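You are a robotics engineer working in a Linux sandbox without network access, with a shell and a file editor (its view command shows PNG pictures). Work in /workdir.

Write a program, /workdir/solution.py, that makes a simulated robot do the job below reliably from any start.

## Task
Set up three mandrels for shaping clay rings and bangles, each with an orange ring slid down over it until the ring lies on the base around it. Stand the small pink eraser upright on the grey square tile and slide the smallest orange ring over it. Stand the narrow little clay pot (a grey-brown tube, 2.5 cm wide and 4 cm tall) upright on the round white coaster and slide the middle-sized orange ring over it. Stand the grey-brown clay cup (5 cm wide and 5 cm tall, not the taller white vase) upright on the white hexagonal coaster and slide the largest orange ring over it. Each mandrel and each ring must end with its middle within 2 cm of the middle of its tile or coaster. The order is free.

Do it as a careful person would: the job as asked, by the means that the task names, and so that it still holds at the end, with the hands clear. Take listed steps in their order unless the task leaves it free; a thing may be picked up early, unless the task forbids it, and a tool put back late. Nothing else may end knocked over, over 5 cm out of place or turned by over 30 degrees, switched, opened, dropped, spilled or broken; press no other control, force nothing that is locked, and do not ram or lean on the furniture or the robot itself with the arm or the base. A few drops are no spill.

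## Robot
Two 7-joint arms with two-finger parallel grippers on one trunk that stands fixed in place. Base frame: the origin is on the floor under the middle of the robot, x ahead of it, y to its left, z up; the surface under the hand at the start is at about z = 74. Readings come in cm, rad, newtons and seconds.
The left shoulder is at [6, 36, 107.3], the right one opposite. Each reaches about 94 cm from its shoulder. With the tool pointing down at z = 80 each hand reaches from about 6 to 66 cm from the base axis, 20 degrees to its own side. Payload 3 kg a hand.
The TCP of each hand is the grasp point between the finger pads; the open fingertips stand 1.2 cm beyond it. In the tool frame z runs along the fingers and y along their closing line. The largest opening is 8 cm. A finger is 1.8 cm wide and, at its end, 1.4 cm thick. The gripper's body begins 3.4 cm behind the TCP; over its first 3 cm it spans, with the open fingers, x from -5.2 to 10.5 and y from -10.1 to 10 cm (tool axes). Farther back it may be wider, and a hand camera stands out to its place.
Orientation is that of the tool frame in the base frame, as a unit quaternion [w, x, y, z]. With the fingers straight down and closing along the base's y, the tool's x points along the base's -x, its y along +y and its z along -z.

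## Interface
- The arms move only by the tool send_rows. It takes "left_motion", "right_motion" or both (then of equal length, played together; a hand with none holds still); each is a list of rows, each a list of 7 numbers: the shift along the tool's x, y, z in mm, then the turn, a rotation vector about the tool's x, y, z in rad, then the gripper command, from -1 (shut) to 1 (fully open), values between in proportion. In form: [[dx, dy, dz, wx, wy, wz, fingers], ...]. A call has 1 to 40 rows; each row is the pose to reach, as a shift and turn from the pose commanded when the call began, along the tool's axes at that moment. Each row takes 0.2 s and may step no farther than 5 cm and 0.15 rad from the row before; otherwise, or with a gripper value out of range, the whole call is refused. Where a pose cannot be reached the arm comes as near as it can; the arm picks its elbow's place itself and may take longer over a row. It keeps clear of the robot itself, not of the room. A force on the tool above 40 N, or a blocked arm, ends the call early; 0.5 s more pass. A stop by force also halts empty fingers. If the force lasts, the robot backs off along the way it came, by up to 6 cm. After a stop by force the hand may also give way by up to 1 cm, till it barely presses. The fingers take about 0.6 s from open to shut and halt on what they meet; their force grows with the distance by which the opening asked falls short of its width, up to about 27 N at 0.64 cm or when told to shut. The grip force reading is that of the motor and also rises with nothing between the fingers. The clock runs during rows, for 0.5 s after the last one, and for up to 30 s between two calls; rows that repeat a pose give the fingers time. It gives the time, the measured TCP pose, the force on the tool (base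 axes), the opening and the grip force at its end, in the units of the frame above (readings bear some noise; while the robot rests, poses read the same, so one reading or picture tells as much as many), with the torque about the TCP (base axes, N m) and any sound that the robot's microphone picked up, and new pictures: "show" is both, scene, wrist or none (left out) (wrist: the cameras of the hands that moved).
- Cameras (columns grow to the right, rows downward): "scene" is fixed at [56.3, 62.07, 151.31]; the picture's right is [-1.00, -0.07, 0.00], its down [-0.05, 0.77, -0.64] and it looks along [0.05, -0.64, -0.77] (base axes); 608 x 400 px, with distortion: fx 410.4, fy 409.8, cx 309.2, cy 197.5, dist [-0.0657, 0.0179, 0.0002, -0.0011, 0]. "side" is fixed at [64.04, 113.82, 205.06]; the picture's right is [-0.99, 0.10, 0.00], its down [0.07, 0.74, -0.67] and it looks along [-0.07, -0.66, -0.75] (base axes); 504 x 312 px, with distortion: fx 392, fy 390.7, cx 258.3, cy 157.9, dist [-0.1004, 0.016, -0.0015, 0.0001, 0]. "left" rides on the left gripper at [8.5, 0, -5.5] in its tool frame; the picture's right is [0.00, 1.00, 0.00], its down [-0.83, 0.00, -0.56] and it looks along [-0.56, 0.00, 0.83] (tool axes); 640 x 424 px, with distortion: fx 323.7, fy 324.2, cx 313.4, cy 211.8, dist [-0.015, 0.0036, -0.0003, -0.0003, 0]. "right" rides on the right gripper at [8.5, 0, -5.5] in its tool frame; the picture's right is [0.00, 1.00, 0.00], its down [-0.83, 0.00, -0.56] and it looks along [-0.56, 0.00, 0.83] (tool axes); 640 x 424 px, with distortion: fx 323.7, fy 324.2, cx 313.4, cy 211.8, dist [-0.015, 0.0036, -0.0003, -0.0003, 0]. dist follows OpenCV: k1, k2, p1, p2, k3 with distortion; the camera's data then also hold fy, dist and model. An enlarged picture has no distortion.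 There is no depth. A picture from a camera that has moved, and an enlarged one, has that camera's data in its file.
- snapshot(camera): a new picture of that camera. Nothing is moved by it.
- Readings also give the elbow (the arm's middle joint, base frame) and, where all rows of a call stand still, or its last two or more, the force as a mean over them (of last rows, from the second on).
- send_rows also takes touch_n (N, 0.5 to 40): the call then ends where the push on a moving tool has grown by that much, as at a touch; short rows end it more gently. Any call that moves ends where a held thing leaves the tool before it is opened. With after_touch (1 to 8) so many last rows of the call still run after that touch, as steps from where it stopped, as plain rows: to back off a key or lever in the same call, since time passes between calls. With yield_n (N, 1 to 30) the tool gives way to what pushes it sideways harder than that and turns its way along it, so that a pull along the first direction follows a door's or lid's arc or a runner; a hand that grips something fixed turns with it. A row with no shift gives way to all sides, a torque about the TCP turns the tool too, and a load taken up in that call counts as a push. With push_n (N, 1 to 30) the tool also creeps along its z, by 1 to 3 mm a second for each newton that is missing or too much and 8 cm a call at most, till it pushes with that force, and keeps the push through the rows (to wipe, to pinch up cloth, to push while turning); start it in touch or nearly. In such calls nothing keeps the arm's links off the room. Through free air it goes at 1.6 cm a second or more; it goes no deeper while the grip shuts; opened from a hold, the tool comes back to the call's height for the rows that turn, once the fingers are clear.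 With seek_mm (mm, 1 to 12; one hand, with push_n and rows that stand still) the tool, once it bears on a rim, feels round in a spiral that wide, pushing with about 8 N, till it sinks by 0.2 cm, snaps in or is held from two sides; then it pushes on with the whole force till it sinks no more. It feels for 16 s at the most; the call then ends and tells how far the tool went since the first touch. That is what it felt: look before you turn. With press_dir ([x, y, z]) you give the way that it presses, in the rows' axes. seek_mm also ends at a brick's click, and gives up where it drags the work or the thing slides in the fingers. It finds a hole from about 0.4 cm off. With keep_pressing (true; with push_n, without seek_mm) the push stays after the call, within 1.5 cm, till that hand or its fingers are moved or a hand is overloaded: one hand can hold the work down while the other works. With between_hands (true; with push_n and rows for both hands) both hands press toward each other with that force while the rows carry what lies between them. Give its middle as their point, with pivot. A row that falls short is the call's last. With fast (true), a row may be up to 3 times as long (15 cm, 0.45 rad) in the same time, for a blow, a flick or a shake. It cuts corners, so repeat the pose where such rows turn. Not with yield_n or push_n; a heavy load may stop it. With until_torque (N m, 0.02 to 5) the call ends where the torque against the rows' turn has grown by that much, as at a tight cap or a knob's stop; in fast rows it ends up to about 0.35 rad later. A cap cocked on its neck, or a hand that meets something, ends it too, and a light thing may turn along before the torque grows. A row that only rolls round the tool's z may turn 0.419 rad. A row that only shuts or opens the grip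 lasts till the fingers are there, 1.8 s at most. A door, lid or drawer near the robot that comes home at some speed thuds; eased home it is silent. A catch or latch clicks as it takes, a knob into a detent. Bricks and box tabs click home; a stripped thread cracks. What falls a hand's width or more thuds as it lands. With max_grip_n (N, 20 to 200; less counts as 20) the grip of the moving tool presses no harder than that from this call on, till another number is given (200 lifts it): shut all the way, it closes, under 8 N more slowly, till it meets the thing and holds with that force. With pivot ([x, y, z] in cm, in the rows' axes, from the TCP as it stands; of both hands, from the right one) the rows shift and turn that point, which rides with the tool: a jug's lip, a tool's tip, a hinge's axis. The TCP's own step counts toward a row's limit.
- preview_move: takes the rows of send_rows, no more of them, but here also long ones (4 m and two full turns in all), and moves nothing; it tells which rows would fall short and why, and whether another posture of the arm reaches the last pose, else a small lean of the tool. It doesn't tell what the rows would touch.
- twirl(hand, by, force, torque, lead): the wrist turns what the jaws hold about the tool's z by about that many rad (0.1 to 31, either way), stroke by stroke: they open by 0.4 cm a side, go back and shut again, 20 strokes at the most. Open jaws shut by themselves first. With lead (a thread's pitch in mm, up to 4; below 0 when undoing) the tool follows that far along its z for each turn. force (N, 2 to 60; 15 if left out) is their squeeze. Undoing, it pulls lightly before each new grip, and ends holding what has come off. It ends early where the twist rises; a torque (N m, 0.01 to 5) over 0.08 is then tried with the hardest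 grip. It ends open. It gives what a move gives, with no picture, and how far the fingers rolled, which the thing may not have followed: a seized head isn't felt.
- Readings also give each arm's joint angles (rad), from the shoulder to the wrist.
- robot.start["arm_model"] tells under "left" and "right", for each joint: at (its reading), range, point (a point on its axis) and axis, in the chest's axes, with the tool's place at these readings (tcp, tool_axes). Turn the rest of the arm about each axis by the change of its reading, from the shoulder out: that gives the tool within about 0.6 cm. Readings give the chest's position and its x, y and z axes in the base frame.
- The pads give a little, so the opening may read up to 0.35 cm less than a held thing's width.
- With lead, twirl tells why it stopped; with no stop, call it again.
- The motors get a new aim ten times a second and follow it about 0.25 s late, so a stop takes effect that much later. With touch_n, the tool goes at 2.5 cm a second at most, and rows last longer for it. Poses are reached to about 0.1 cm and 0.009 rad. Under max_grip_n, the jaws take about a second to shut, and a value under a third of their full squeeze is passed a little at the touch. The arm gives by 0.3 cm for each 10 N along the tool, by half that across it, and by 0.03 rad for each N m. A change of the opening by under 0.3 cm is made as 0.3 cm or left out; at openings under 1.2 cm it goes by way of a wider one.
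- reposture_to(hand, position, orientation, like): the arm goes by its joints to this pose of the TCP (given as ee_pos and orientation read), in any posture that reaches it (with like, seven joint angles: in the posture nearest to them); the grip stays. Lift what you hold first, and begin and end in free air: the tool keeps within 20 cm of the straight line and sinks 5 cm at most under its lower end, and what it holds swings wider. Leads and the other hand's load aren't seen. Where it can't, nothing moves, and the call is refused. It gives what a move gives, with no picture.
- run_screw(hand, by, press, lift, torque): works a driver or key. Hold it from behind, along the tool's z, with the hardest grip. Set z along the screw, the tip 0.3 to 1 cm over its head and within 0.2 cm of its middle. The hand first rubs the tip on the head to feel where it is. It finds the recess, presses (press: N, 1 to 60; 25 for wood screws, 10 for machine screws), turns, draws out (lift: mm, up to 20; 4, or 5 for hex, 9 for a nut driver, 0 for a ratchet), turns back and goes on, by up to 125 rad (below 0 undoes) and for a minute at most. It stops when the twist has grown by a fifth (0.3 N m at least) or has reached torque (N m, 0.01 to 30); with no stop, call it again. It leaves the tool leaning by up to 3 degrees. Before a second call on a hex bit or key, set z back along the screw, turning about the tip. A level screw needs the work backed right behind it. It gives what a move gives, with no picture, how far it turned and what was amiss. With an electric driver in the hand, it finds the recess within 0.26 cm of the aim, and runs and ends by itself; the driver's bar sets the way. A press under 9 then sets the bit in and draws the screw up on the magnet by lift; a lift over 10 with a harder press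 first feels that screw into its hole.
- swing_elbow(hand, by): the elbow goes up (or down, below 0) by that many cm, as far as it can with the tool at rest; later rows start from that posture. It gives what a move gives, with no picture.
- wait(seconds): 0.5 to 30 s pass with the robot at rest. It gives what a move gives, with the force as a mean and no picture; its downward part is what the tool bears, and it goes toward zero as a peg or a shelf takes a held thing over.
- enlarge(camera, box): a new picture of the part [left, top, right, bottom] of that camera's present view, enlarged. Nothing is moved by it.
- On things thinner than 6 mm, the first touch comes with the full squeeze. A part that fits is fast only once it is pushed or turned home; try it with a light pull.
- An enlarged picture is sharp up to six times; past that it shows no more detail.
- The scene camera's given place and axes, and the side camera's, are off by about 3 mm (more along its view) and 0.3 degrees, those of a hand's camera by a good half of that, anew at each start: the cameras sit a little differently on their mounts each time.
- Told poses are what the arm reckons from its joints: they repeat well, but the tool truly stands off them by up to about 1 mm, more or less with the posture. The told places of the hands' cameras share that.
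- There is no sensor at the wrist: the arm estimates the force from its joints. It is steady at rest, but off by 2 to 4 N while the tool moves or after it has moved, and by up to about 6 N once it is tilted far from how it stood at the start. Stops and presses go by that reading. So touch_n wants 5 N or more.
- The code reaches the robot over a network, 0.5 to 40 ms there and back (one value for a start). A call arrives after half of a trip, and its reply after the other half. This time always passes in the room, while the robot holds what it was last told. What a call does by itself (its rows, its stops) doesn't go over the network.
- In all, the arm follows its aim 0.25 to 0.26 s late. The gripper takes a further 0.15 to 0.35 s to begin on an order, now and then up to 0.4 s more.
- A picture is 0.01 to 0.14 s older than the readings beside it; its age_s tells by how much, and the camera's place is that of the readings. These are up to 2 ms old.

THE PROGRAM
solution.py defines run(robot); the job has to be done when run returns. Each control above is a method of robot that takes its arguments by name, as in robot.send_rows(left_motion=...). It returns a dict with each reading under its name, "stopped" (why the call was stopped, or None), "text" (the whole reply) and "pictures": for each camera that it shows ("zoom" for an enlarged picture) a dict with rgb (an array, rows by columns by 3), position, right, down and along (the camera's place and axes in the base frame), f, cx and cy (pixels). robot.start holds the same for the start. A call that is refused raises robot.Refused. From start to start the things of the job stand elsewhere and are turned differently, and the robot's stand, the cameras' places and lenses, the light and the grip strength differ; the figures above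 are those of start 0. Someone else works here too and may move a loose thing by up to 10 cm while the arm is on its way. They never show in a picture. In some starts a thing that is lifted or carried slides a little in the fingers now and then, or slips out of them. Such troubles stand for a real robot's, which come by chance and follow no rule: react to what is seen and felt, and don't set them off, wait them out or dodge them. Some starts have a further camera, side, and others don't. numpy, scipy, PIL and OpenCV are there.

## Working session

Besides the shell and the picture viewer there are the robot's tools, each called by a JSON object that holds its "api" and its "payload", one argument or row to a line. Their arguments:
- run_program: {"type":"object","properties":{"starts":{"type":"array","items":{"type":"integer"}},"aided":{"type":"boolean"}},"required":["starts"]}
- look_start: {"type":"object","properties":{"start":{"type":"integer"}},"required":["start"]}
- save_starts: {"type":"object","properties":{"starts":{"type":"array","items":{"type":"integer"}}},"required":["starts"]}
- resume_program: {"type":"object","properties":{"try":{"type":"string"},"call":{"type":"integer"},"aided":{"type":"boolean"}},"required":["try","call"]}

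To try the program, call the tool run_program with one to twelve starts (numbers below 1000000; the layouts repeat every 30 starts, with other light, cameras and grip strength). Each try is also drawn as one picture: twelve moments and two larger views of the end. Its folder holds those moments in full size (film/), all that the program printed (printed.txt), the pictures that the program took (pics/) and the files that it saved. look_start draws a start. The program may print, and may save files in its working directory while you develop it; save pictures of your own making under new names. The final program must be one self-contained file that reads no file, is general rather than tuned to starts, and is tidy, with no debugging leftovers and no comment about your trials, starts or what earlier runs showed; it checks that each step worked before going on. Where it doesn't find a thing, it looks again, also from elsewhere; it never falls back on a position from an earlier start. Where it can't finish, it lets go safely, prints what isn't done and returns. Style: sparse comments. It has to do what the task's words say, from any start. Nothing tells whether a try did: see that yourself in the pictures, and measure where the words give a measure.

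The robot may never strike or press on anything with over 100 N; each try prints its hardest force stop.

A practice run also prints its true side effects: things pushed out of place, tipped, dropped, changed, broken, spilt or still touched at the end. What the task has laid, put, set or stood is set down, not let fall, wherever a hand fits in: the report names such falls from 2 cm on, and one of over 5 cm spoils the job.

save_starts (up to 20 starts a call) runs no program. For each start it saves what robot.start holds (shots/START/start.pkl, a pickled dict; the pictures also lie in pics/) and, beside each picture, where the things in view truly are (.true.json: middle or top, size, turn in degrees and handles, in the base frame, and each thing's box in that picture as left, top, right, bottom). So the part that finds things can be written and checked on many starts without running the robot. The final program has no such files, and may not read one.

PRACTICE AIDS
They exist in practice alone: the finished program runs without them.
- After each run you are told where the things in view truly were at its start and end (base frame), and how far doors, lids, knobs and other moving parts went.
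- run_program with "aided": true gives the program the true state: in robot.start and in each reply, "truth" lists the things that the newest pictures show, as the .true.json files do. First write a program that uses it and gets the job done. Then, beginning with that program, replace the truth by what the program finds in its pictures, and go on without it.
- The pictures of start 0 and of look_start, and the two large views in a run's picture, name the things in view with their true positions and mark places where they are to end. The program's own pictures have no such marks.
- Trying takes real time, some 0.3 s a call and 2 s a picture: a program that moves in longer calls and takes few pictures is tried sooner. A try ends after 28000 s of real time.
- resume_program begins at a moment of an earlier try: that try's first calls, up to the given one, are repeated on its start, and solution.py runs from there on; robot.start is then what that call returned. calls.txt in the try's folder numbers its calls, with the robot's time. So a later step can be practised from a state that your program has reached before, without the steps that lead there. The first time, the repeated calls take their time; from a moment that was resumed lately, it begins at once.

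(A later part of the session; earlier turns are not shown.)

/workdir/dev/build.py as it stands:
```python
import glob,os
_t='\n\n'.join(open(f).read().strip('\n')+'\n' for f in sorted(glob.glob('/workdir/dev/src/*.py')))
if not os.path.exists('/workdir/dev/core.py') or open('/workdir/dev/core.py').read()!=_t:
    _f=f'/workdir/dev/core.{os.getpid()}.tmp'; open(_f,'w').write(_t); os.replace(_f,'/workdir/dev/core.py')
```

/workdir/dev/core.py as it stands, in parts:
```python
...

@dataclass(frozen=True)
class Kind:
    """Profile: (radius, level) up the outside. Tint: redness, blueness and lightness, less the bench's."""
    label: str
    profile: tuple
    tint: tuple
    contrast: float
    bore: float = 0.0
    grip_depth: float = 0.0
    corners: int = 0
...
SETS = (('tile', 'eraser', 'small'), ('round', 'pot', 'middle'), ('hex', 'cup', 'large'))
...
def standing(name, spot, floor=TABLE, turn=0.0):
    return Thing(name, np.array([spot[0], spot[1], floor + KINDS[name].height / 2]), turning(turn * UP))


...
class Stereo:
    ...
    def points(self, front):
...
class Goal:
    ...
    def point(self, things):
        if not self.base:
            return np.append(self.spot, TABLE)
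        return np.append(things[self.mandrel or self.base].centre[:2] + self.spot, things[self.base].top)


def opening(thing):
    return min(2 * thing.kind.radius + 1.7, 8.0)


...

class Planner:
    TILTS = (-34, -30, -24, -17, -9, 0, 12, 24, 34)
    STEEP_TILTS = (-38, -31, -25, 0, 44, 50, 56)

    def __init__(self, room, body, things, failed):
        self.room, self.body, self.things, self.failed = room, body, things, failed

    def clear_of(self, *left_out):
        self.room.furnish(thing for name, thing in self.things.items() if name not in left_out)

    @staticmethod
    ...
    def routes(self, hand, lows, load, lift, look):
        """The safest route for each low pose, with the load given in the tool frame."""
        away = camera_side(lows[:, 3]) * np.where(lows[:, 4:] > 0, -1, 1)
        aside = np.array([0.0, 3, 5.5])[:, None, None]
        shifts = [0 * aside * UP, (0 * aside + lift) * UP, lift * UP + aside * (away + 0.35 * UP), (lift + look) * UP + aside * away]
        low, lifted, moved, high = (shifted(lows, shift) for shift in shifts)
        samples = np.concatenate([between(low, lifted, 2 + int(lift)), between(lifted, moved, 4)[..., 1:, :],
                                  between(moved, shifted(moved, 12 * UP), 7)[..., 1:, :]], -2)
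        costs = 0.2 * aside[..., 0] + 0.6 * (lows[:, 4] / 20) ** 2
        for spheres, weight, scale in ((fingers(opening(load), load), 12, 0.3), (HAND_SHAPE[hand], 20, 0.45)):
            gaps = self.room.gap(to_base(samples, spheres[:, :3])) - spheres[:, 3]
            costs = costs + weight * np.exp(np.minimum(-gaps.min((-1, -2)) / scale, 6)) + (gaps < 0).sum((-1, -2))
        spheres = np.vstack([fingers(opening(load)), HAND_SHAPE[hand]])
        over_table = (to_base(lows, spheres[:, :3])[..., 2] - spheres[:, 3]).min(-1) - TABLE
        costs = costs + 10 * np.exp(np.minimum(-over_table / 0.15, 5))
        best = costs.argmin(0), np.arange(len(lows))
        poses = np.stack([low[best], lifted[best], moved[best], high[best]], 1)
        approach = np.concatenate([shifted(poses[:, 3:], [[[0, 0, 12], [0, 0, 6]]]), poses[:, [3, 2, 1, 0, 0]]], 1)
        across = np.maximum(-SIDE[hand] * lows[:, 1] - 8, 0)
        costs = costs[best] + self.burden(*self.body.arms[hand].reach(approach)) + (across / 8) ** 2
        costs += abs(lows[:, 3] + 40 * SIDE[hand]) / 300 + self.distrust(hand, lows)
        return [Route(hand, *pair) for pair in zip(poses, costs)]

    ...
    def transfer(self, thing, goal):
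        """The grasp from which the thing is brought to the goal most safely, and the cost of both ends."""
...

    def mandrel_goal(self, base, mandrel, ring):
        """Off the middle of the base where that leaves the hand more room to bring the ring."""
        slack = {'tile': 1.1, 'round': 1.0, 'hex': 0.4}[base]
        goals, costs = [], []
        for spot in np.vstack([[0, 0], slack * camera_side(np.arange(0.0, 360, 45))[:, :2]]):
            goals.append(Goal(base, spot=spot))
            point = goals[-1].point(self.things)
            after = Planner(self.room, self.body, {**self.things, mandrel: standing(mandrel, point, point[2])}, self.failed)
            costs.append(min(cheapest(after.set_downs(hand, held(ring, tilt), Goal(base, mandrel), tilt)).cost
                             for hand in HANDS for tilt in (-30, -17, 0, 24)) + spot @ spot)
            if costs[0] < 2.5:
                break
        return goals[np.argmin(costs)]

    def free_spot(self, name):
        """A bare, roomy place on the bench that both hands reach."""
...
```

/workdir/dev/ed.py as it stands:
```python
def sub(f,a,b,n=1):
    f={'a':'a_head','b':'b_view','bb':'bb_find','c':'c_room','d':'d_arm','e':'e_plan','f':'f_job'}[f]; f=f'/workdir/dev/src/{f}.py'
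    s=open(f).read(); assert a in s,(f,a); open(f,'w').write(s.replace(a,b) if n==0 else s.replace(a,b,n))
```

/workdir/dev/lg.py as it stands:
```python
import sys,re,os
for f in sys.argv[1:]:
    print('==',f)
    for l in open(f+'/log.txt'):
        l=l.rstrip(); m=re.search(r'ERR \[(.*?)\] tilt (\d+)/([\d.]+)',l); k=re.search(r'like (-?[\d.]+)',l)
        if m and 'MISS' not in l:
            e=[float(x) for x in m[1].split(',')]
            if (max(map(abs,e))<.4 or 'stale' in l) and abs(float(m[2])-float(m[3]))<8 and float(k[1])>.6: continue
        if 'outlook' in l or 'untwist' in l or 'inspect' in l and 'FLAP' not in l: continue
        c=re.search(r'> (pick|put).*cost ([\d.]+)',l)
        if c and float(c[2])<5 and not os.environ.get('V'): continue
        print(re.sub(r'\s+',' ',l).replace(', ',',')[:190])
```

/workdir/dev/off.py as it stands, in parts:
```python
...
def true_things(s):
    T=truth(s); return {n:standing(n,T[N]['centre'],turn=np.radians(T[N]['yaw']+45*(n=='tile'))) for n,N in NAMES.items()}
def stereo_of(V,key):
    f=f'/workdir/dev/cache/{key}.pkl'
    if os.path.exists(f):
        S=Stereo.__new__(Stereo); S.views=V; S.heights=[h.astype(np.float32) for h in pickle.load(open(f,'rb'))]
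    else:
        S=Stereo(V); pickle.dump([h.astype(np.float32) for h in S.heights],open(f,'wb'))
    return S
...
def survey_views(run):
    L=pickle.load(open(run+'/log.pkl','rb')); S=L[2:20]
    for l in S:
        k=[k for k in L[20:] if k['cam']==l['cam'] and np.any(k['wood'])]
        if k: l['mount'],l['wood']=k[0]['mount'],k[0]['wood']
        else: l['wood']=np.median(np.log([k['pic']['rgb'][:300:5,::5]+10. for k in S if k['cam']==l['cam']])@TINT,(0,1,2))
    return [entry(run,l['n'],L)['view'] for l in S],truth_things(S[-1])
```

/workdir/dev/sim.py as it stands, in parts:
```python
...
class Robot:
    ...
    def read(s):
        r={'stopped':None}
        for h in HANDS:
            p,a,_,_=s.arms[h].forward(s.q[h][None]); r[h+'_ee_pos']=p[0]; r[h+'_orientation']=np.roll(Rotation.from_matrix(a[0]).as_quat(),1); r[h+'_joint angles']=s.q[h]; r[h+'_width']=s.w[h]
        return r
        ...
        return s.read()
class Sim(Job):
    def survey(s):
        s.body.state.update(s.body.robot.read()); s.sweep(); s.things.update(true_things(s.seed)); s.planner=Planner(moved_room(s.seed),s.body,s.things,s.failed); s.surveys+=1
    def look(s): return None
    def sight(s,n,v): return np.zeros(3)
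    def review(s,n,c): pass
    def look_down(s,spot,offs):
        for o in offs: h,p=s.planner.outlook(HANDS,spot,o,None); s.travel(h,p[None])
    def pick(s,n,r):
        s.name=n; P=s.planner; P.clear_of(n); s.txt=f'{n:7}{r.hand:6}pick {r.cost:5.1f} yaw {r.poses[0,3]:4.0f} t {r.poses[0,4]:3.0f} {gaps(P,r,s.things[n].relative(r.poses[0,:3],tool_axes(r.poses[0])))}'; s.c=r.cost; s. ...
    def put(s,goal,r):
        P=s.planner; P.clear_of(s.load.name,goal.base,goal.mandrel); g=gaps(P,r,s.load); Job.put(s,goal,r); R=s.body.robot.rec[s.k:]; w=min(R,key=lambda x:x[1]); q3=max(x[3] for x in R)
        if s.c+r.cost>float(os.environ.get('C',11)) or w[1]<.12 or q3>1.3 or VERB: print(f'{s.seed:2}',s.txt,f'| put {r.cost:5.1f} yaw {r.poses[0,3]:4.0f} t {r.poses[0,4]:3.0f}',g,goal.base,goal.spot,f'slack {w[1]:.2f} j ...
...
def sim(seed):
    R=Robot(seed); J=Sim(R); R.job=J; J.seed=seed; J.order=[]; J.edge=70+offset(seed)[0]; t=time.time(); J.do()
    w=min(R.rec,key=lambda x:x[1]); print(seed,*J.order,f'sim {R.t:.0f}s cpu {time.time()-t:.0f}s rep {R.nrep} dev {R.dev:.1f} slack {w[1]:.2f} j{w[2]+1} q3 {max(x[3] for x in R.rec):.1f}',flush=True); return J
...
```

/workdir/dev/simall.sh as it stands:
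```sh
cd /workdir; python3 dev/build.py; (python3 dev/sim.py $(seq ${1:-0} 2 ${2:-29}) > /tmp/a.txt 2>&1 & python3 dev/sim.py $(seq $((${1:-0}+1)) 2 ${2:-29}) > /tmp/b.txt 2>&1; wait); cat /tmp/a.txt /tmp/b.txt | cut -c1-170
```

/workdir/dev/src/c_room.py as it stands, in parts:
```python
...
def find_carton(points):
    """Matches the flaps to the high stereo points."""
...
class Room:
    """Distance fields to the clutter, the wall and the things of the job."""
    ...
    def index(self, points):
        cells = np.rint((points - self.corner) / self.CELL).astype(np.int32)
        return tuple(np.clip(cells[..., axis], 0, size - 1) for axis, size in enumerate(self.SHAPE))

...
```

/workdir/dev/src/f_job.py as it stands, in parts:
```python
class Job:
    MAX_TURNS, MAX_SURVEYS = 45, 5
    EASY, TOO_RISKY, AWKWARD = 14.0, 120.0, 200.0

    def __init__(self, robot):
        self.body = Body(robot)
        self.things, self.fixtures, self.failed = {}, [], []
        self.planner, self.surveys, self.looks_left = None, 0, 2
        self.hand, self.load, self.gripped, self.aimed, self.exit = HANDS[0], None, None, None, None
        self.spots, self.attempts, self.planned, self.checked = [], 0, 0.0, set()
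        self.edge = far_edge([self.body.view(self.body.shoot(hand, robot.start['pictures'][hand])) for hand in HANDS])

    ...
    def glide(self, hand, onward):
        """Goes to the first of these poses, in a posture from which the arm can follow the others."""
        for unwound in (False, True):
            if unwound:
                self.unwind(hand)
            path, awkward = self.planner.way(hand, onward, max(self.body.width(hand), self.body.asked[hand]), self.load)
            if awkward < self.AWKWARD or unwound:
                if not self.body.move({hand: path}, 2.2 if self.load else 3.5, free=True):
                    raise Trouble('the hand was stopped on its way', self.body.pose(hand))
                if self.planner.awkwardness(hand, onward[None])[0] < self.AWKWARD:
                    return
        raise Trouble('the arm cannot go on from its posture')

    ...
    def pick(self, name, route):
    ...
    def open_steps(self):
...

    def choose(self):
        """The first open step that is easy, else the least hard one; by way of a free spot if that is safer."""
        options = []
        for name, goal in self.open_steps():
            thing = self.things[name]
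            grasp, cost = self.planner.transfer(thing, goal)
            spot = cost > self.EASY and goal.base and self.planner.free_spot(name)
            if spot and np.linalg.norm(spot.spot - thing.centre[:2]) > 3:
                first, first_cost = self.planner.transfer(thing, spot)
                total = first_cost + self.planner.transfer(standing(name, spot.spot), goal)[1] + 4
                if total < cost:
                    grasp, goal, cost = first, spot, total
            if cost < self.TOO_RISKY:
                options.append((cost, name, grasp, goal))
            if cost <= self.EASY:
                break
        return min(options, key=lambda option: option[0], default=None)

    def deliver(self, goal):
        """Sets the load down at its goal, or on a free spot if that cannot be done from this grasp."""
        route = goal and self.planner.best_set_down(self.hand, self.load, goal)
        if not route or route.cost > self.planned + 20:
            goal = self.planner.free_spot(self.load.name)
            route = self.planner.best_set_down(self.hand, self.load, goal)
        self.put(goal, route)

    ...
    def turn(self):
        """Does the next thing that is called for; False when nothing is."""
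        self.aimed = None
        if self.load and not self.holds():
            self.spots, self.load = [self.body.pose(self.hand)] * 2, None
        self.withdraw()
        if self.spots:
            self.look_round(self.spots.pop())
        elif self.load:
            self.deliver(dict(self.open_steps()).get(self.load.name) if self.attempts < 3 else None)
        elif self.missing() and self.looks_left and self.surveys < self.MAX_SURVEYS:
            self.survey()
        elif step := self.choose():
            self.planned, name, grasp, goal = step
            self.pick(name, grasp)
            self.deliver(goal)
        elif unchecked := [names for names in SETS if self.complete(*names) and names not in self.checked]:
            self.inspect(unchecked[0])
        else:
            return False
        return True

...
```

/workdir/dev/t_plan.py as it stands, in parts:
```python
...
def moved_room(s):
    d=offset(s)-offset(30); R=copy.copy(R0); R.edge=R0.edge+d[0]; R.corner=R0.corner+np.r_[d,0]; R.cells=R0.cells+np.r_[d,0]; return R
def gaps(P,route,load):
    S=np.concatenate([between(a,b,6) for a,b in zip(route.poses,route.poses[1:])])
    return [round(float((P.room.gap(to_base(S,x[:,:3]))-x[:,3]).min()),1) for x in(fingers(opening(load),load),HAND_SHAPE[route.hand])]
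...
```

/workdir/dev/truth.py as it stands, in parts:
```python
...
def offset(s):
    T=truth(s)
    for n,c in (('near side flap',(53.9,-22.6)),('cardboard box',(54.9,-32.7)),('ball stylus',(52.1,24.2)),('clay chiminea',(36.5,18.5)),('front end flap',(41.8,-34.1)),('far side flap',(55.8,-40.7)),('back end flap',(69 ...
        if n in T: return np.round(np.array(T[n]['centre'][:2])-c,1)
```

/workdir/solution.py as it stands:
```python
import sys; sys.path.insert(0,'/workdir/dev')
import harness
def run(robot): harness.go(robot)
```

{"api": "run_program", "payload": {
  "starts": [312,329,322,345],
  "aided": true
}}

```text
start 312: the program ran to its end; ended at 402 s after 256 calls; force stops 0; side effects: none; picture: runs/020_start312/film.png
truly, at the start (base frame, cm): pink eraser middle [31.1, -29.1, 75.2], turned 36.0 degrees; damp clay tile middle [58.5, -17.7, 74.3], turned 127.0 degrees; small shaping ring middle [61.0, 10.0, 75.0], turned -90.0 degrees; tall clay pot middle [32.2, 9.0, 76.1], turned -90.0 degrees; round clay coaster middle [48.0, 0.5, 74.3], turned -90.0 degrees; medium shaping ring middle [61.0, 18.0, 75.0], turned -90.0 degrees; damp clay cup middle [26.0, -11.0, 76.6], turned -90.0 degrees; hexagonal clay coaster middle [45.3, -16.8, 74.3], turned 76.0 degrees; large shaping ring middle [60.5, 25.9, 75.0], turned 168.0 degrees; back end flap middle [64.2, -31.1, 88.3], turned to 48.0 degrees (shut -90.0, open 48.0); near side flap middle [48.9, -22.6, 87.1], turned to 78.0 degrees (shut -90.0, open 78.0); far side flap middle [50.8, -40.7, 89.4], turned to 26.0 degrees (shut -90.0, open 26.0); packing paper middle [58.7, -34.2, 81.2], its own corners [[58.0, -28.4, 74.4], [56.1, -37.9, 74.4], [56.1, -38.0, 85.9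], [58.5, -28.2, 86.8]], 11% lying open; ball stylus middle [47.1, 24.2, 74.5], turned -61.0 degrees; maroon paint brush middle [58.1, 39.9, 74.5], turned 96.0 degrees; sandpaper middle [47.8, 16.9, 74.5], its own corners [[42.7, 22.5, 74.8], [44.0, 7.2, 74.0], [55.7, 12.7, 74.2], [50.3, 26.6, 75.5]], 100% lying open
truly, at the end (base frame, cm): pink eraser middle [58.6, -16.7, 75.9], turned -25.0 degrees; damp clay tile middle [58.6, -17.9, 74.3], turned 127.0 degrees; small shaping ring middle [58.7, -17.1, 75.7], turned 120.0 degrees; tall clay pot middle [48.0, 0.7, 76.7], turned -150.0 degrees; round clay coaster middle [48.0, 0.5, 74.3], turned -90.0 degrees; medium shaping ring middle [48.0, 0.6, 75.7], turned -171.0 degrees; damp clay cup middle [45.4, -16.5, 77.2], turned 31.0 degrees; hexagonal clay coaster middle [45.3, -16.8, 74.3], turned 76.0 degrees; large shaping ring middle [45.5, -16.4, 75.7], turned 138.0 degrees; art brush middle [59.0, 65.6, 86.6], turned -72.0 degrees; art brush middle [60.0, 66.3, 86.6], turned -40.0 degrees; art brush middle [60.5, 67.9, 86.6], turned 8.0 degrees; art brush middle [59.8, 69.0, 86.4], turned 5.0 degrees; far side flap middle [50.8, -40.7, 89.4], turned to 26.0 degrees (shut -90.0, open 26.0); brush jar middle [58.3, 67.6, 81.5], turned -90.0 degrees; wooden modelling spatula middle [41.5, 63.3, 74.2], turned 0.0 degrees
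truly, parts that move: back end flap turns from -90 (shut) to 48 (open) degrees: 48 at the start, 48 to 48 on the way, 48 at the end; near side flap turns from -90 (shut) to 78 (open) degrees: 78 at the start, 75.8 to 78 on the way, 75.8 at the end; far side flap turns from -90 (shut) to 26 (open) degrees: 26 at the start, 26 to 26 on the way, 26 at the end; front end flap turns from -90 (shut) to 22 (open) degrees: 22 at the start, 22 to 22 on the way, 22 at the end

start 329: the program ran to its end; ended at 307 s after 193 calls; force stops 0; side effects: carton near side was changed; picture: runs/020_start329/film.png
truly, at the start (base frame, cm): pink eraser middle [64.4, -16.5, 75.2], turned 11.0 degrees; damp clay tile middle [57.2, -17.7, 74.3], turned -55.0 degrees; small shaping ring middle [66.0, 10.0, 75.0], turned -90.0 degrees; tall clay pot middle [37.2, 9.0, 76.1], turned -90.0 degrees; round clay coaster middle [53.0, 0.5, 74.3], turned -90.0 degrees; medium shaping ring middle [67.8, 19.5, 75.0], turned 95.0 degrees; damp clay cup middle [29.9, -27.8, 76.5], turned 42.0 degrees; hexagonal clay coaster middle [63.0, 0.0, 74.3], turned -90.0 degrees; large shaping ring middle [64.0, 27.0, 75.0], turned -90.0 degrees; near side flap middle [53.9, -22.6, 87.1], turned to 78.0 degrees (shut -90.0, open 78.0); back end flap middle [69.2, -31.1, 88.3], turned to 48.0 degrees (shut -90.0, open 48.0); clay chiminea middle [36.5, 18.5, 79.2], turned -106.0 degrees; sandpaper middle [52.8, 16.9, 74.5], its own corners [[47.7, 22.5, 74.8], [49.0, 7.2, 74.0], [60.7, 12.7, 74.2], [55.3, 26.6, 75.5]], 100% lying open; front end flap middle [41.8, -34.1, 89.2], turned to 22.0 degrees (shut -90.0, open 22.0); steel modelling tool middle [45.6, 13.1, 74.3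], turned 91.0 degrees; ball stylus middle [52.1, 24.2, 74.5], turned -61.0 degrees
truly, at the end (base frame, cm): pink eraser middle [57.2, -16.4, 75.9], turned 6.0 degrees; damp clay tile middle [57.2, -17.7, 74.3], turned -55.0 degrees; small shaping ring middle [57.2, -16.9, 75.7], turned -120.0 degrees; tall clay pot middle [53.1, 0.7, 76.7], turned 180.0 degrees; round clay coaster middle [53.0, 0.5, 74.3], turned -90.0 degrees; medium shaping ring middle [53.0, 0.6, 75.7], turned 65.0 degrees; damp clay cup middle [63.2, 0.0, 77.2], turned 72.0 degrees; hexagonal clay coaster middle [63.0, 0.0, 74.3], turned -90.0 degrees; large shaping ring middle [63.1, 0.0, 75.7], turned -120.0 degrees; art brush middle [64.0, 65.6, 86.6], turned -72.0 degrees; art brush middle [65.0, 66.3, 86.6], turned -40.0 degrees; art brush middle [65.5, 67.9, 86.6], turned 8.0 degrees; art brush middle [64.8, 69.0, 86.4], turned 5.0 degrees; far side flap middle [55.8, -40.8, 89.4], turned to 26.0 degrees (shut -90.0, open 26.0); brush jar middle [63.3, 67.6, 81.5], turned -90.0 degrees; wooden modelling spatula middle [46.5, 63.3, 74.2], turned 0.0 degrees
truly, parts that move: near side flap turns from -90 (shut) to 78 (open) degrees: 78 at the start, 67 to 98.9 on the way, 67 at the end; back end flap turns from -90 (shut) to 48 (open) degrees: 48 at the start, 48 to 48 on the way, 48 at the end; front end flap turns from -90 (shut) to 22 (open) degrees: 22 at the start, 22 to 22 on the way, 22 at the end; far side flap turns from -90 (shut) to 26 (open) degrees: 26 at the start, 26 to 26 on the way, 26 at the end

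start 322: the program ran to its end; ended at 307 s after 199 calls; force stops 0; side effects: none; picture: runs/020_start322/film.png
truly, at the start (base frame, cm): pink eraser middle [54.8, -15.0, 75.2], turned -180.0 degrees; damp clay tile middle [64.6, -18.0, 74.3], turned 54.0 degrees; small shaping ring middle [68.1, 11.6, 75.0], turned 144.0 degrees; tall clay pot middle [46.9, 7.4, 76.1], turned 108.0 degrees; round clay coaster middle [58.0, 0.5, 74.3], turned -90.0 degrees; medium shaping ring middle [71.9, 19.3, 75.0], turned -167.0 degrees; damp clay cup middle [36.0, -11.0, 76.6], turned -90.0 degrees; hexagonal clay coaster middle [71.6, -4.3, 74.3], turned 88.0 degrees; large shaping ring middle [69.0, 27.0, 75.0], turned -90.0 degrees; near side flap middle [58.9, -22.6, 87.1], turned to 78.0 degrees (shut -90.0, open 78.0); front end flap middle [46.8, -34.1, 89.2], turned to 22.0 degrees (shut -90.0, open 22.0); back end flap middle [74.2, -31.1, 88.3], turned to 48.0 degrees (shut -90.0, open 48.0); sandpaper middle [57.8, 16.9, 74.5], its own corners [[52.7, 22.5, 74.8], [54.0, 7.2, 74.0], [65.7, 12.7, 74.2], [60.3, 26.6, 75.5]], 100% lying open; clay chiminea middle [41.5, 18.5, 79.2], turned -106.0 degrees; ball stylus middle [57.1, 24.2, 74.5], turned -61.0 degrees; far side flap middle [60.8, -40.7, 89.4], turned to 26.0 degrees (shut -90.0, open 26.0)
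truly, at the end (base frame, cm): pink eraser middle [64.6, -16.7, 75.9], turned -150.0 degrees; damp clay tile middle [64.6, -18.0, 74.3], turned 54.0 degrees; small shaping ring middle [64.7, -17.0, 75.7], turned 144.0 degrees; tall clay pot middle [58.1, 0.5, 76.7], turned 88.0 degrees; round clay coaster middle [58.0, 0.5, 74.3], turned -90.0 degrees; medium shaping ring middle [58.0, 0.4, 75.7], turned 174.0 degrees; damp clay cup middle [71.7, -4.4, 77.2], turned -70.0 degrees; hexagonal clay coaster middle [71.6, -4.3, 74.3], turned 88.0 degrees; large shaping ring middle [71.7, -4.3, 75.7], turned -70.0 degrees; art brush middle [69.0, 65.6, 86.6], turned -72.0 degrees; art brush middle [70.0, 66.2, 86.6], turned -40.0 degrees; art brush middle [69.8, 69.0, 86.4], turned 5.0 degrees; art brush middle [70.5, 67.9, 86.6], turned 8.0 degrees; far side flap middle [60.8, -40.7, 89.4], turned to 26.0 degrees (shut -90.0, open 26.0); front end flap middle [46.8, -34.1, 89.2], turned to 22.0 degrees (shut -90.0, open 22.0); care card middle [51.5, 54.0, 74.0], its own corners [[44.9, 50.6, 74.0], [57.6, 49.8, 74.0], [58.1, 57.3, 74.0], [45.4, 58.2, 74.0]], 100% lying open
truly, parts that move: near side flap turns from -90 (shut) to 78 (open) degrees: 78 at the start, 78 to 78 on the way, 78 at the end; front end flap turns from -90 (shut) to 22 (open) degrees: 22 at the start, 22 to 22 on the way, 22 at the end; back end flap turns from -90 (shut) to 48 (open) degrees: 48 at the start, 48 to 48 on the way, 48 at the end; far side flap turns from -90 (shut) to 26 (open) degrees: 26 at the start, 26 to 26 on the way, 26 at the end

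start 345: the program ran to its end; ended at 271 s after 189 calls; force stops 0; side effects: none; picture: runs/020_start345/film.png
truly, at the start (base frame, cm): pink eraser middle [64.0, -16.2, 75.2], turned 180.0 degrees; damp clay tile middle [56.4, -15.7, 74.3], turned 25.0 degrees; small shaping ring middle [62.9, 13.4, 75.0], turned 96.0 degrees; tall clay pot middle [40.8, 10.3, 76.1], turned -90.0 degrees; round clay coaster middle [53.0, 0.5, 74.3], turned -90.0 degrees; medium shaping ring middle [67.7, 19.4, 75.0], turned -5.0 degrees; damp clay cup middle [27.9, -29.0, 76.5], turned -133.0 degrees; hexagonal clay coaster middle [63.2, -3.1, 74.3], turned 51.0 degrees; large shaping ring middle [64.0, 27.0, 75.0], turned -90.0 degrees; near side flap middle [53.9, -22.6, 87.1], turned to 78.0 degrees (shut -90.0, open 78.0); back end flap middle [69.2, -31.1, 88.3], turned to 48.0 degrees (shut -90.0, open 48.0); clay chiminea middle [36.5, 18.5, 79.2], turned -106.0 degrees; ball stylus middle [52.1, 24.2, 74.5], turned -61.0 degrees; emery cloth middle [39.1, 35.0, 74.3], its own corners [[34.1, 37.6, 75.5], [29.7, 30.4, 74.4], [50.8, 33.7, 74.5], [47.4, 38.4, 74.0]], 100% lying open; sandpaper middle [52.8, 16.9, 74.5], its own corners [[47.7, 22.5, 74.8], [49.0, 7.2, 74.0], [60.7, 12.7, 74.2], [55.3, 26.6, 75.5]], 100% lying open; steel modelling tool middle [45.6, 13.1, 74.3], turned 91.0 degrees
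truly, at the end (base frame, cm): pink eraser middle [56.4, -14.6, 75.9], turned 180.0 degrees; damp clay tile middle [56.4, -15.7, 74.3], turned 25.0 degrees; small shaping ring middle [56.4, -14.7, 75.7], turned -14.0 degrees; tall clay pot middle [53.0, 0.4, 76.7], turned -110.0 degrees; round clay coaster middle [53.0, 0.5, 74.3], turned -90.0 degrees; medium shaping ring middle [53.0, 0.5, 75.7], turned -34.0 degrees; damp clay cup middle [63.1, -3.1, 77.2], turned -33.0 degrees; hexagonal clay coaster middle [63.2, -3.1, 74.3], turned 51.0 degrees; large shaping ring middle [63.2, -3.1, 75.7], turned -130.0 degrees; art brush middle [64.0, 65.6, 86.6], turned -72.0 degrees; art brush middle [65.0, 66.3, 86.6], turned -40.0 degrees; art brush middle [64.8, 69.0, 86.4], turned 5.0 degrees; art brush middle [65.5, 67.9, 86.6], turned 8.0 degrees; far side flap middle [55.8, -40.7, 89.4], turned to 26.0 degrees (shut -90.0, open 26.0); brush jar middle [63.3, 67.6, 81.5], turned -90.0 degrees; wooden modelling spatula middle [46.5, 63.3, 74.2], turned 0.0 degrees
truly, parts that move: near side flap turns from -90 (shut) to 78 (open) degrees: 78 at the start, 78 to 78 on the way, 78 at the end; back end flap turns from -90 (shut) to 48 (open) degrees: 48 at the start, 48 to 48 on the way, 48 at the end; front end flap turns from -90 (shut) to 22 (open) degrees: 22 at the start, 22 to 22 on the way, 22 at the end; far side flap turns from -90 (shut) to 26 (open) degrees: 26 at the start, 26 to 26 on the way, 26 at the end; ink pad lid turns from 0 (shut) to 180 (open) degrees: 180 at the start, 180 to 180 on the way, 180 at the end
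```

```bash
cd /workdir; python3 dev/lg.py runs/020_*
```

```text
== runs/020_start312
[0 0s] > survey
[60 92s] > pick middle left [61.03,17.76,75.85,40.0,-9.0] aside 0 cost 5.2
[115 186s] find cup 1 cup@[45.37,-16.59,77.2] like 0.40 ERR [-0.03,-0.09,-0.0] tilt 0/1
[125 206s] > put goal(hex,cup,[0.0,0.0]) left [45.37,-16.4,77.43,-90.0,-33.8] aside 3 cost 7.3
[138 226s] > pick eraser left [30.84,-29.05,75.88,-30.0,-17.0] aside 3 cost 56.1
[143 238s] find eraser 1 eraser@[31.08,-29.09,75.2] like 0.53 ERR [-0.02,0.01,0.0] tilt 0/0
[145 241s] find eraser 1 eraser@[31.13,-29.12,75.2] like 0.45 ERR [0.03,-0.02,0.0] tilt 0/0
[162 264s] load [0.03,-0.02,0.75] up -16 w 1.46 like 0.57 ERR [0.16,0.01,-0.04] tilt 0/1
[174 282s] > put goal(tile,None,[0.0,1.1]) left [58.38,-16.23,76.63,-90.0,-35.43] aside 3 cost 9.1
[181 292s] find tile 1 tile@[58.5,-17.68,74.35] like 0.47 ERR [0.0,0.02,0.05] tilt 0/0
[213 336s] > pick small left [60.98,-2.54,75.79,10.0,-34.0] aside 0 cost 11.4
[223 351s] > put goal(tile,eraser,[0.0,0.0]) left [58.56,-16.58,76.64,-90.0,-38.26] aside 3 cost 38.5
[232 364s] FLAP near side flap 78.0 77.9 put ('left',[58.56,-16.74,79.59],[0.222,1.005,0.625,1.662,0.284,0.222,-1.342])
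[235 368s] FLAP near side flap 77.9 75.8 put ('left',[58.59,-16.9,76.61],[0.248,1.072,0.604,1.613,0.265,0.208,-1.347])
[250 390s] > leave
[256 402s] END
== runs/020_start322
[0 0s] > survey
[49 83s] > put goal(tile,None,[0.0,1.1]) left [64.55,-16.56,76.47,-90.0,-36.41] aside 3 cost 6.2
[52 87s] find tile 1 tile@[64.49,-17.9,74.35] like 0.51 ERR [-0.11,0.1,0.05] tilt 0/0
[124 199s] load [0.14,-0.01,1.56] up -9 w 4.69 like 0.58 ERR [-0.1,-0.01,-0.1] tilt 0/1
[169 263s] > put goal(tile,eraser,[0.0,0.0]) left [64.45,-16.63,76.59,-80.0,-38.08] aside 3 cost 19.6
[193 295s] find hex 1 None MISS like 0.00 ERR [-0.03,-0.02,0.05] tilt 0/0
[193 295s] > leave
[199 307s] END
== runs/020_start329
[0 0s] > survey
[90 145s] > pick cup left [29.89,-27.72,78.05,-70.0,-9.0] aside 0 cost 7.1
[97 161s] find cup 1 cup@[29.82,-27.85,76.5] like 0.57 ERR [-0.08,-0.05,0.0] tilt 0/0
[136 218s] > pick eraser left [64.38,-16.26,75.84,-90.0,-34.0] aside 0 cost 27.7
[142 233s] FLAP near side flap 78.0 93.9 pick ('left',[64.36,-16.42,78.94],[0.398,1.047,0.389,1.386,0.4,0.445,-1.361])
[145 236s] FLAP near side flap 93.9 98.9 pick ('left',[64.28,-16.54,75.8],[0.408,1.121,0.389,1.337,0.387,0.426,-1.375])
[145 236s] load [0.18,0.08,0.6] up -34 w 1.46 like 0.00 ERR [0.06,-0.23,0.0] tilt 0/0
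[151 244s] FLAP near side flap 98.9 67.0 put ('left',[57.09,-13.36,80.94],[0.506,0.782,0.276,1.747,0.853,0.361,-1.672])
[151 244s] find tile 1 tile@[57.17,-17.68,74.35] like 0.51 ERR [-0.03,0.02,0.05] tilt 0/0
[159 254s] > pick small left [65.87,10.11,75.79,-60.0,-34.0] aside 0 cost 5.7
[168 269s] > put goal(tile,eraser,[0.0,0.0]) left [57.16,-16.41,76.56,-90.0,-37.98] aside 3 cost 9.5
[188 296s] > leave
[193 307s] END
== runs/020_start345
[0 0s] > survey
[37 34s] > pick eraser left [64.0,-15.92,75.87,-80.0,-24.0] aside 3 cost 11.5
[100 149s] load [0.04,0.03,1.22] up -0 w 2.5 like 0.58 ERR [0.02,0.08,-0.13] tilt 0/1
[129 185s] > pick cup left [27.95,-28.92,78.05,-140.0,0.0] aside 0 cost 7.2
[183 260s] > leave
[189 272s] END
```

```bash
cd /workdir; python3 - <<'E'
import sys; sys.path.insert(0,'dev')
from ed import sub
sub('e',"""            costs = costs + weight * np.exp(np.minimum(-gaps.min((-1, -2)) / scale, 6)) + (gaps < 0).sum((-1, -2))
""","""            risks = weight * np.exp(np.minimum(-gaps.min(-1) / scale, 6))
            costs = costs + 0.5 * risks[..., :-5].max(-1) + 0.7 * risks[..., -6:].max(-1) + (gaps < 0).sum((-1, -2))
""")
sub('e','''    def mandrel_goal(self''','''    def plan(self, name, goal):
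        """How to bring a thing to its goal, by way of a free spot if that is safer."""
        thing = self.things[name]
        grasp, cost = self.transfer(thing, goal)
        spot = cost > self.EASY and goal.base and self.free_spot(name)
        if spot and np.linalg.norm(spot.spot - thing.centre[:2]) > 3:
            first, first_cost = self.transfer(thing, spot)
            total = first_cost + self.transfer(standing(name, spot.spot), goal)[1] + 4
            if total < cost:
                return Plan(name, first, spot, total)
        return Plan(name, grasp, goal, cost)

    def supposing(self, things):
        return Planner(self.room, self.body, {**self.things, **{thing.name: thing for thing in things}}, self.failed)

    def mandrel_goal(self''')
sub('e',"after = Planner(self.room, self.body, {**self.things, mandrel: standing(mandrel, point, point[2])}, self.failed)","after = self.supposing([standing(mandrel, point, point[2])])")
sub('e',"class Planner:\n","class Planner:\n    EASY, TOO_RISKY, AWKWARD = 14.0, 120.0, 200.0\n")
sub('e','''def opening(thing):''','''@dataclass
class Plan:
    name: str
    grasp: Route
    goal: Goal
    cost: float


def opening(thing):''')
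sub('f',"    EASY, TOO_RISKY, AWKWARD = 14.0, 120.0, 200.0\n","")
sub('f',"self.AWKWARD","Planner.AWKWARD",0)
s=open('dev/src/f_job.py').read(); a=s.index('    def choose(self)'); b=s.index('    def deliver(')
s=s[:a]+'''    def choose(self):
        """The first open step, unless it is hard and will be easier once the other sets are done."""
        put_off = []
        for name, goal in self.open_steps():
            plan = self.planner.plan(name, goal)
            if plan.cost < Planner.TOO_RISKY:
                later = self.planner.supposing(standing(other, self.things[base].centre, self.things[base].top)
                                               for base, *pair in SETS for other in pair if name not in pair and base in self.things)
                if plan.cost <= Planner.EASY or plan.cost < later.plan(name, goal).cost + 2:
                    return plan
                put_off.append(plan)
        return min(put_off, key=lambda plan: plan.cost, default=None)

'''+s[b:]
s=s.replace("""        elif step := self.choose():
            self.planned, name, grasp, goal = step
            self.pick(name, grasp)
            self.deliver(goal)
""","""        elif plan := self.choose():
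            self.planned = plan.cost
            self.pick(plan.name, plan.grasp)
            self.deliver(plan.goal)
""")
open('dev/src/f_job.py','w').write(s)
s=open('dev/sim.py').read()
s=s.replace("s.planner=Planner(moved_room(s.seed),s.body,s.things,s.failed)","s.planner=Planner(real_room(s.seed) if s.seed>=300 else moved_room(s.seed),s.body,s.things,s.failed)")
s=s.replace("s.things.update(true_things(s.seed))","s.things.update(true_things(s.seed%30))")
s=s.replace("class Sim(Job):","""def real_room(s):
    run=sorted(glob.glob(f'runs/*_start{s}'))[-1]; V,T=survey_views(run); S=stereo_of(V,'r'+run[5:]); E=70+offset(s)[0]; P=S.points(E-44)
    return Room(E,S,P,find_carton(P),T.values())
class Sim(Job):""")
open('dev/sim.py','w').write(s)
E
cat > dev/simsome.sh <<'E'
cd /workdir; python3 dev/build.py; (python3 dev/sim.py $1 > /tmp/a.txt 2>&1 & python3 dev/sim.py $2 > /tmp/b.txt 2>&1; wait); cat /tmp/a.txt /tmp/b.txt | sed 's/  */ /g' | cut -c1-170
E
time C=14 bash dev/simsome.sh "312 329 322 345 307" "308 311 317 325 313"
```

```text
312 eraser left pick 39.6 yaw -20 t -17 [-0.3, 0.3] | put 0.9 yaw -100 t -17 [4.7, 3.6] None [42. -7.5] slack 0.45 j4 q3 0.7
312 small left pick 3.1 yaw -160 t -34 [2.5, 2.4] | put 18.8 yaw -90 t -38 [4.1, -0.0] tile [0. 0.] slack 0.77 j2 q3 0.6
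312 eraL eraL smaL smaL potR midL cupL larL sim 278s cpu 55s rep 18 dev 0.5 slack 0.15 j4 q3 1.0
329 eraL eraL smaL smaL potR midL cupL larL sim 252s cpu 46s rep 10 dev 0.5 slack 0.36 j4 q3 0.7
322 small left pick 5.1 yaw -70 t -34 [1.0, 0.7] | put 14.0 yaw -80 t -38 [4.1, 0.2] tile [0. 0.] slack 0.66 j2 q3 0.4
322 eraL smaL potL midL cupL larL sim 188s cpu 34s rep 5 dev 0.4 slack 0.48 j4 q3 0.5
345 eraL smaL potL midL cupL larL sim 185s cpu 29s rep 5 dev 0.5 slack 0.36 j4 q3 0.5
307 eraR eraL smaR smaL potL midL cupL larL sim 267s cpu 45s rep 7 dev 0.5 slack 0.35 j4 q3 0.6
308 eraL smaL potL midL cupL larL sim 173s cpu 15s rep 4 dev 0.5 slack 0.34 j4 q3 0.5
311 eraser left pick 24.7 yaw -100 t -34 [0.2, -0.2] | put 2.4 yaw -100 t -30 [6.6, 2.9] None [45.5 -8.5] slack 0.60 j4 q3 0.4
311 eraL eraR smaR potL midL cupL larL sim 224s cpu 28s rep 7 dev 0.4 slack 0.36 j4 q3 0.5
Traceback (most recent call last):
 File "/workdir/dev/sim.py", line 65, in <module>
 for s in sys.argv[1:]: sim(int(s))
 ~~~^^^^^^^^
 File "/workdir/dev/sim.py", line 62, in sim
 R=Robot(seed); J=Sim(R); R.job=J; J.seed=seed; J.order=[]; J.edge=70+offset(seed)[0]; t=time.time(); J.do()
 ~~~~^^
 File "/workdir/dev/core.py", line 1407, in do
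 if not self.turn():
 ~~~~~~~~~^^
 File "/workdir/dev/core.py", line 1393, in turn
 self.survey()
 ~~~~~~~~~~~^^
 File "/workdir/dev/sim.py", line 48, in survey
 s.body.state.update(s.body.robot.read()); s.sweep(); s.things.update(true_things(s.seed%30)); s.planner=Planner(real_room(s.seed) if s.seed>=300 else moved_room(s.seed),
 ~~~~~~~~~^^^^^^^^
 File "/workdir/dev/sim.py", line 44, in real_room
 run=sorted(glob.glob(f'runs/*_start{s}'))[-1]; V,T=survey_views(run); S=stereo_of(V,'r'+run[5:]); E=70+offset(s)[0]; P=S.points(E-44)
 ~~~~~~~~~~~~^^^^^
 File "/workdir/dev/off.py", line 79, in survey_views
 L=pickle.load(open(run+'/log.pkl','rb')); S=L[2:20]
 ~~~~^^^^^^^^^^^^^^^^^^^^^
FileNotFoundError: [Errno 2] No such file or directory: 'runs/018_start317/log.pkl'
real	3m32.569s
user	4m20.308s
sys	0m1.910s
```

```bash
cd /workdir; sed -i "s#run=sorted(glob.glob(f'runs/\*_start{s}'))\[-1\]#run=sorted(glob.glob(f'runs/*_start{s}/log.pkl'))[-1][:-8]#" dev/sim.py; time C=14 bash dev/simsome.sh "317 313 9 21 24" "325 305 324 23 27"
```

```text
317 eraser left pick 17.7 yaw -100 t -34 [3.8, -0.0] | put 3.4 yaw -80 t -34 [6.8, 2.3] tile [0. 1.1] slack 0.54 j4 q3 0.4
317 eraL smaL potL midL cupL larL sim 184s cpu 27s rep 4 dev 0.5 slack 0.50 j4 q3 0.8
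313 eraser left pick 13.1 yaw -30 t -24 [3.3, 1.2] | put 3.3 yaw -90 t -24 [5.2, 1.1] tile [0. 1.1] slack 0.66 j4 q3 0.5
313 eraL smaL potL midL cupL larL sim 192s cpu 36s rep 7 dev 0.5 slack 0.36 j4 q3 0.6
 9 eraser left pick 10.6 yaw -40 t -24 [1.9, 1.4] | put 3.5 yaw -40 t -28 [4.7, 2.2] tile [0. 0.] slack 0.47 j2 q3 0.3
9 eraL smaR potL midL cupL larL sim 217s cpu 18s rep 4 dev 0.4 slack 0.47 j2 q3 0.5
21 eraL smaL potL midL cupL larL sim 188s cpu 12s rep 4 dev 0.5 slack 0.36 j4 q3 0.5
24 eraL smaL potR midL cupL larL sim 217s cpu 13s rep 9 dev 0.5 slack 0.20 j4 q3 0.6
325 eraser right pick 18.8 yaw 130 t 34 [0.4, -0.0] | put 2.1 yaw 40 t 30 [7.2, 4.0] None [48. -2.5] slack 0.77 j2 q3 0.4
325 small left pick 3.0 yaw -100 t -34 [5.4, 2.8] | put 12.4 yaw -80 t -38 [4.1, 0.2] tile [0. 0.] slack 0.66 j6 q3 0.7
325 eraR eraL smaL smaL potL midL cupL larL sim 233s cpu 43s rep 8 dev 0.5 slack 0.46 j4 q3 0.7
305 eraL smaL potR midL cupL larL sim 216s cpu 17s rep 10 dev 0.5 slack 0.35 j4 q3 0.7
324 eraL smaL potR midL cupL larL sim 212s cpu 29s rep 7 dev 0.5 slack 0.20 j4 q3 0.6
23 eraL smaL potL midL cupL larL sim 185s cpu 15s rep 5 dev 0.5 slack 0.36 j4 q3 0.6
27 eraL smaL potL midL cupL larL sim 193s cpu 12s rep 8 dev 0.4 slack 0.35 j4 q3 0.8
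real	1m59.055s
user	3m45.259s
sys	0m2.054s
```

```bash
cd /workdir; python3 dev/build.py; cp dev/core.py solution.py; python3 -m pyflakes solution.py 2>&1 | head; wc solution.py
```

```text
python3.13: No module named pyflakes
 1431  8204 71063 solution.py
```

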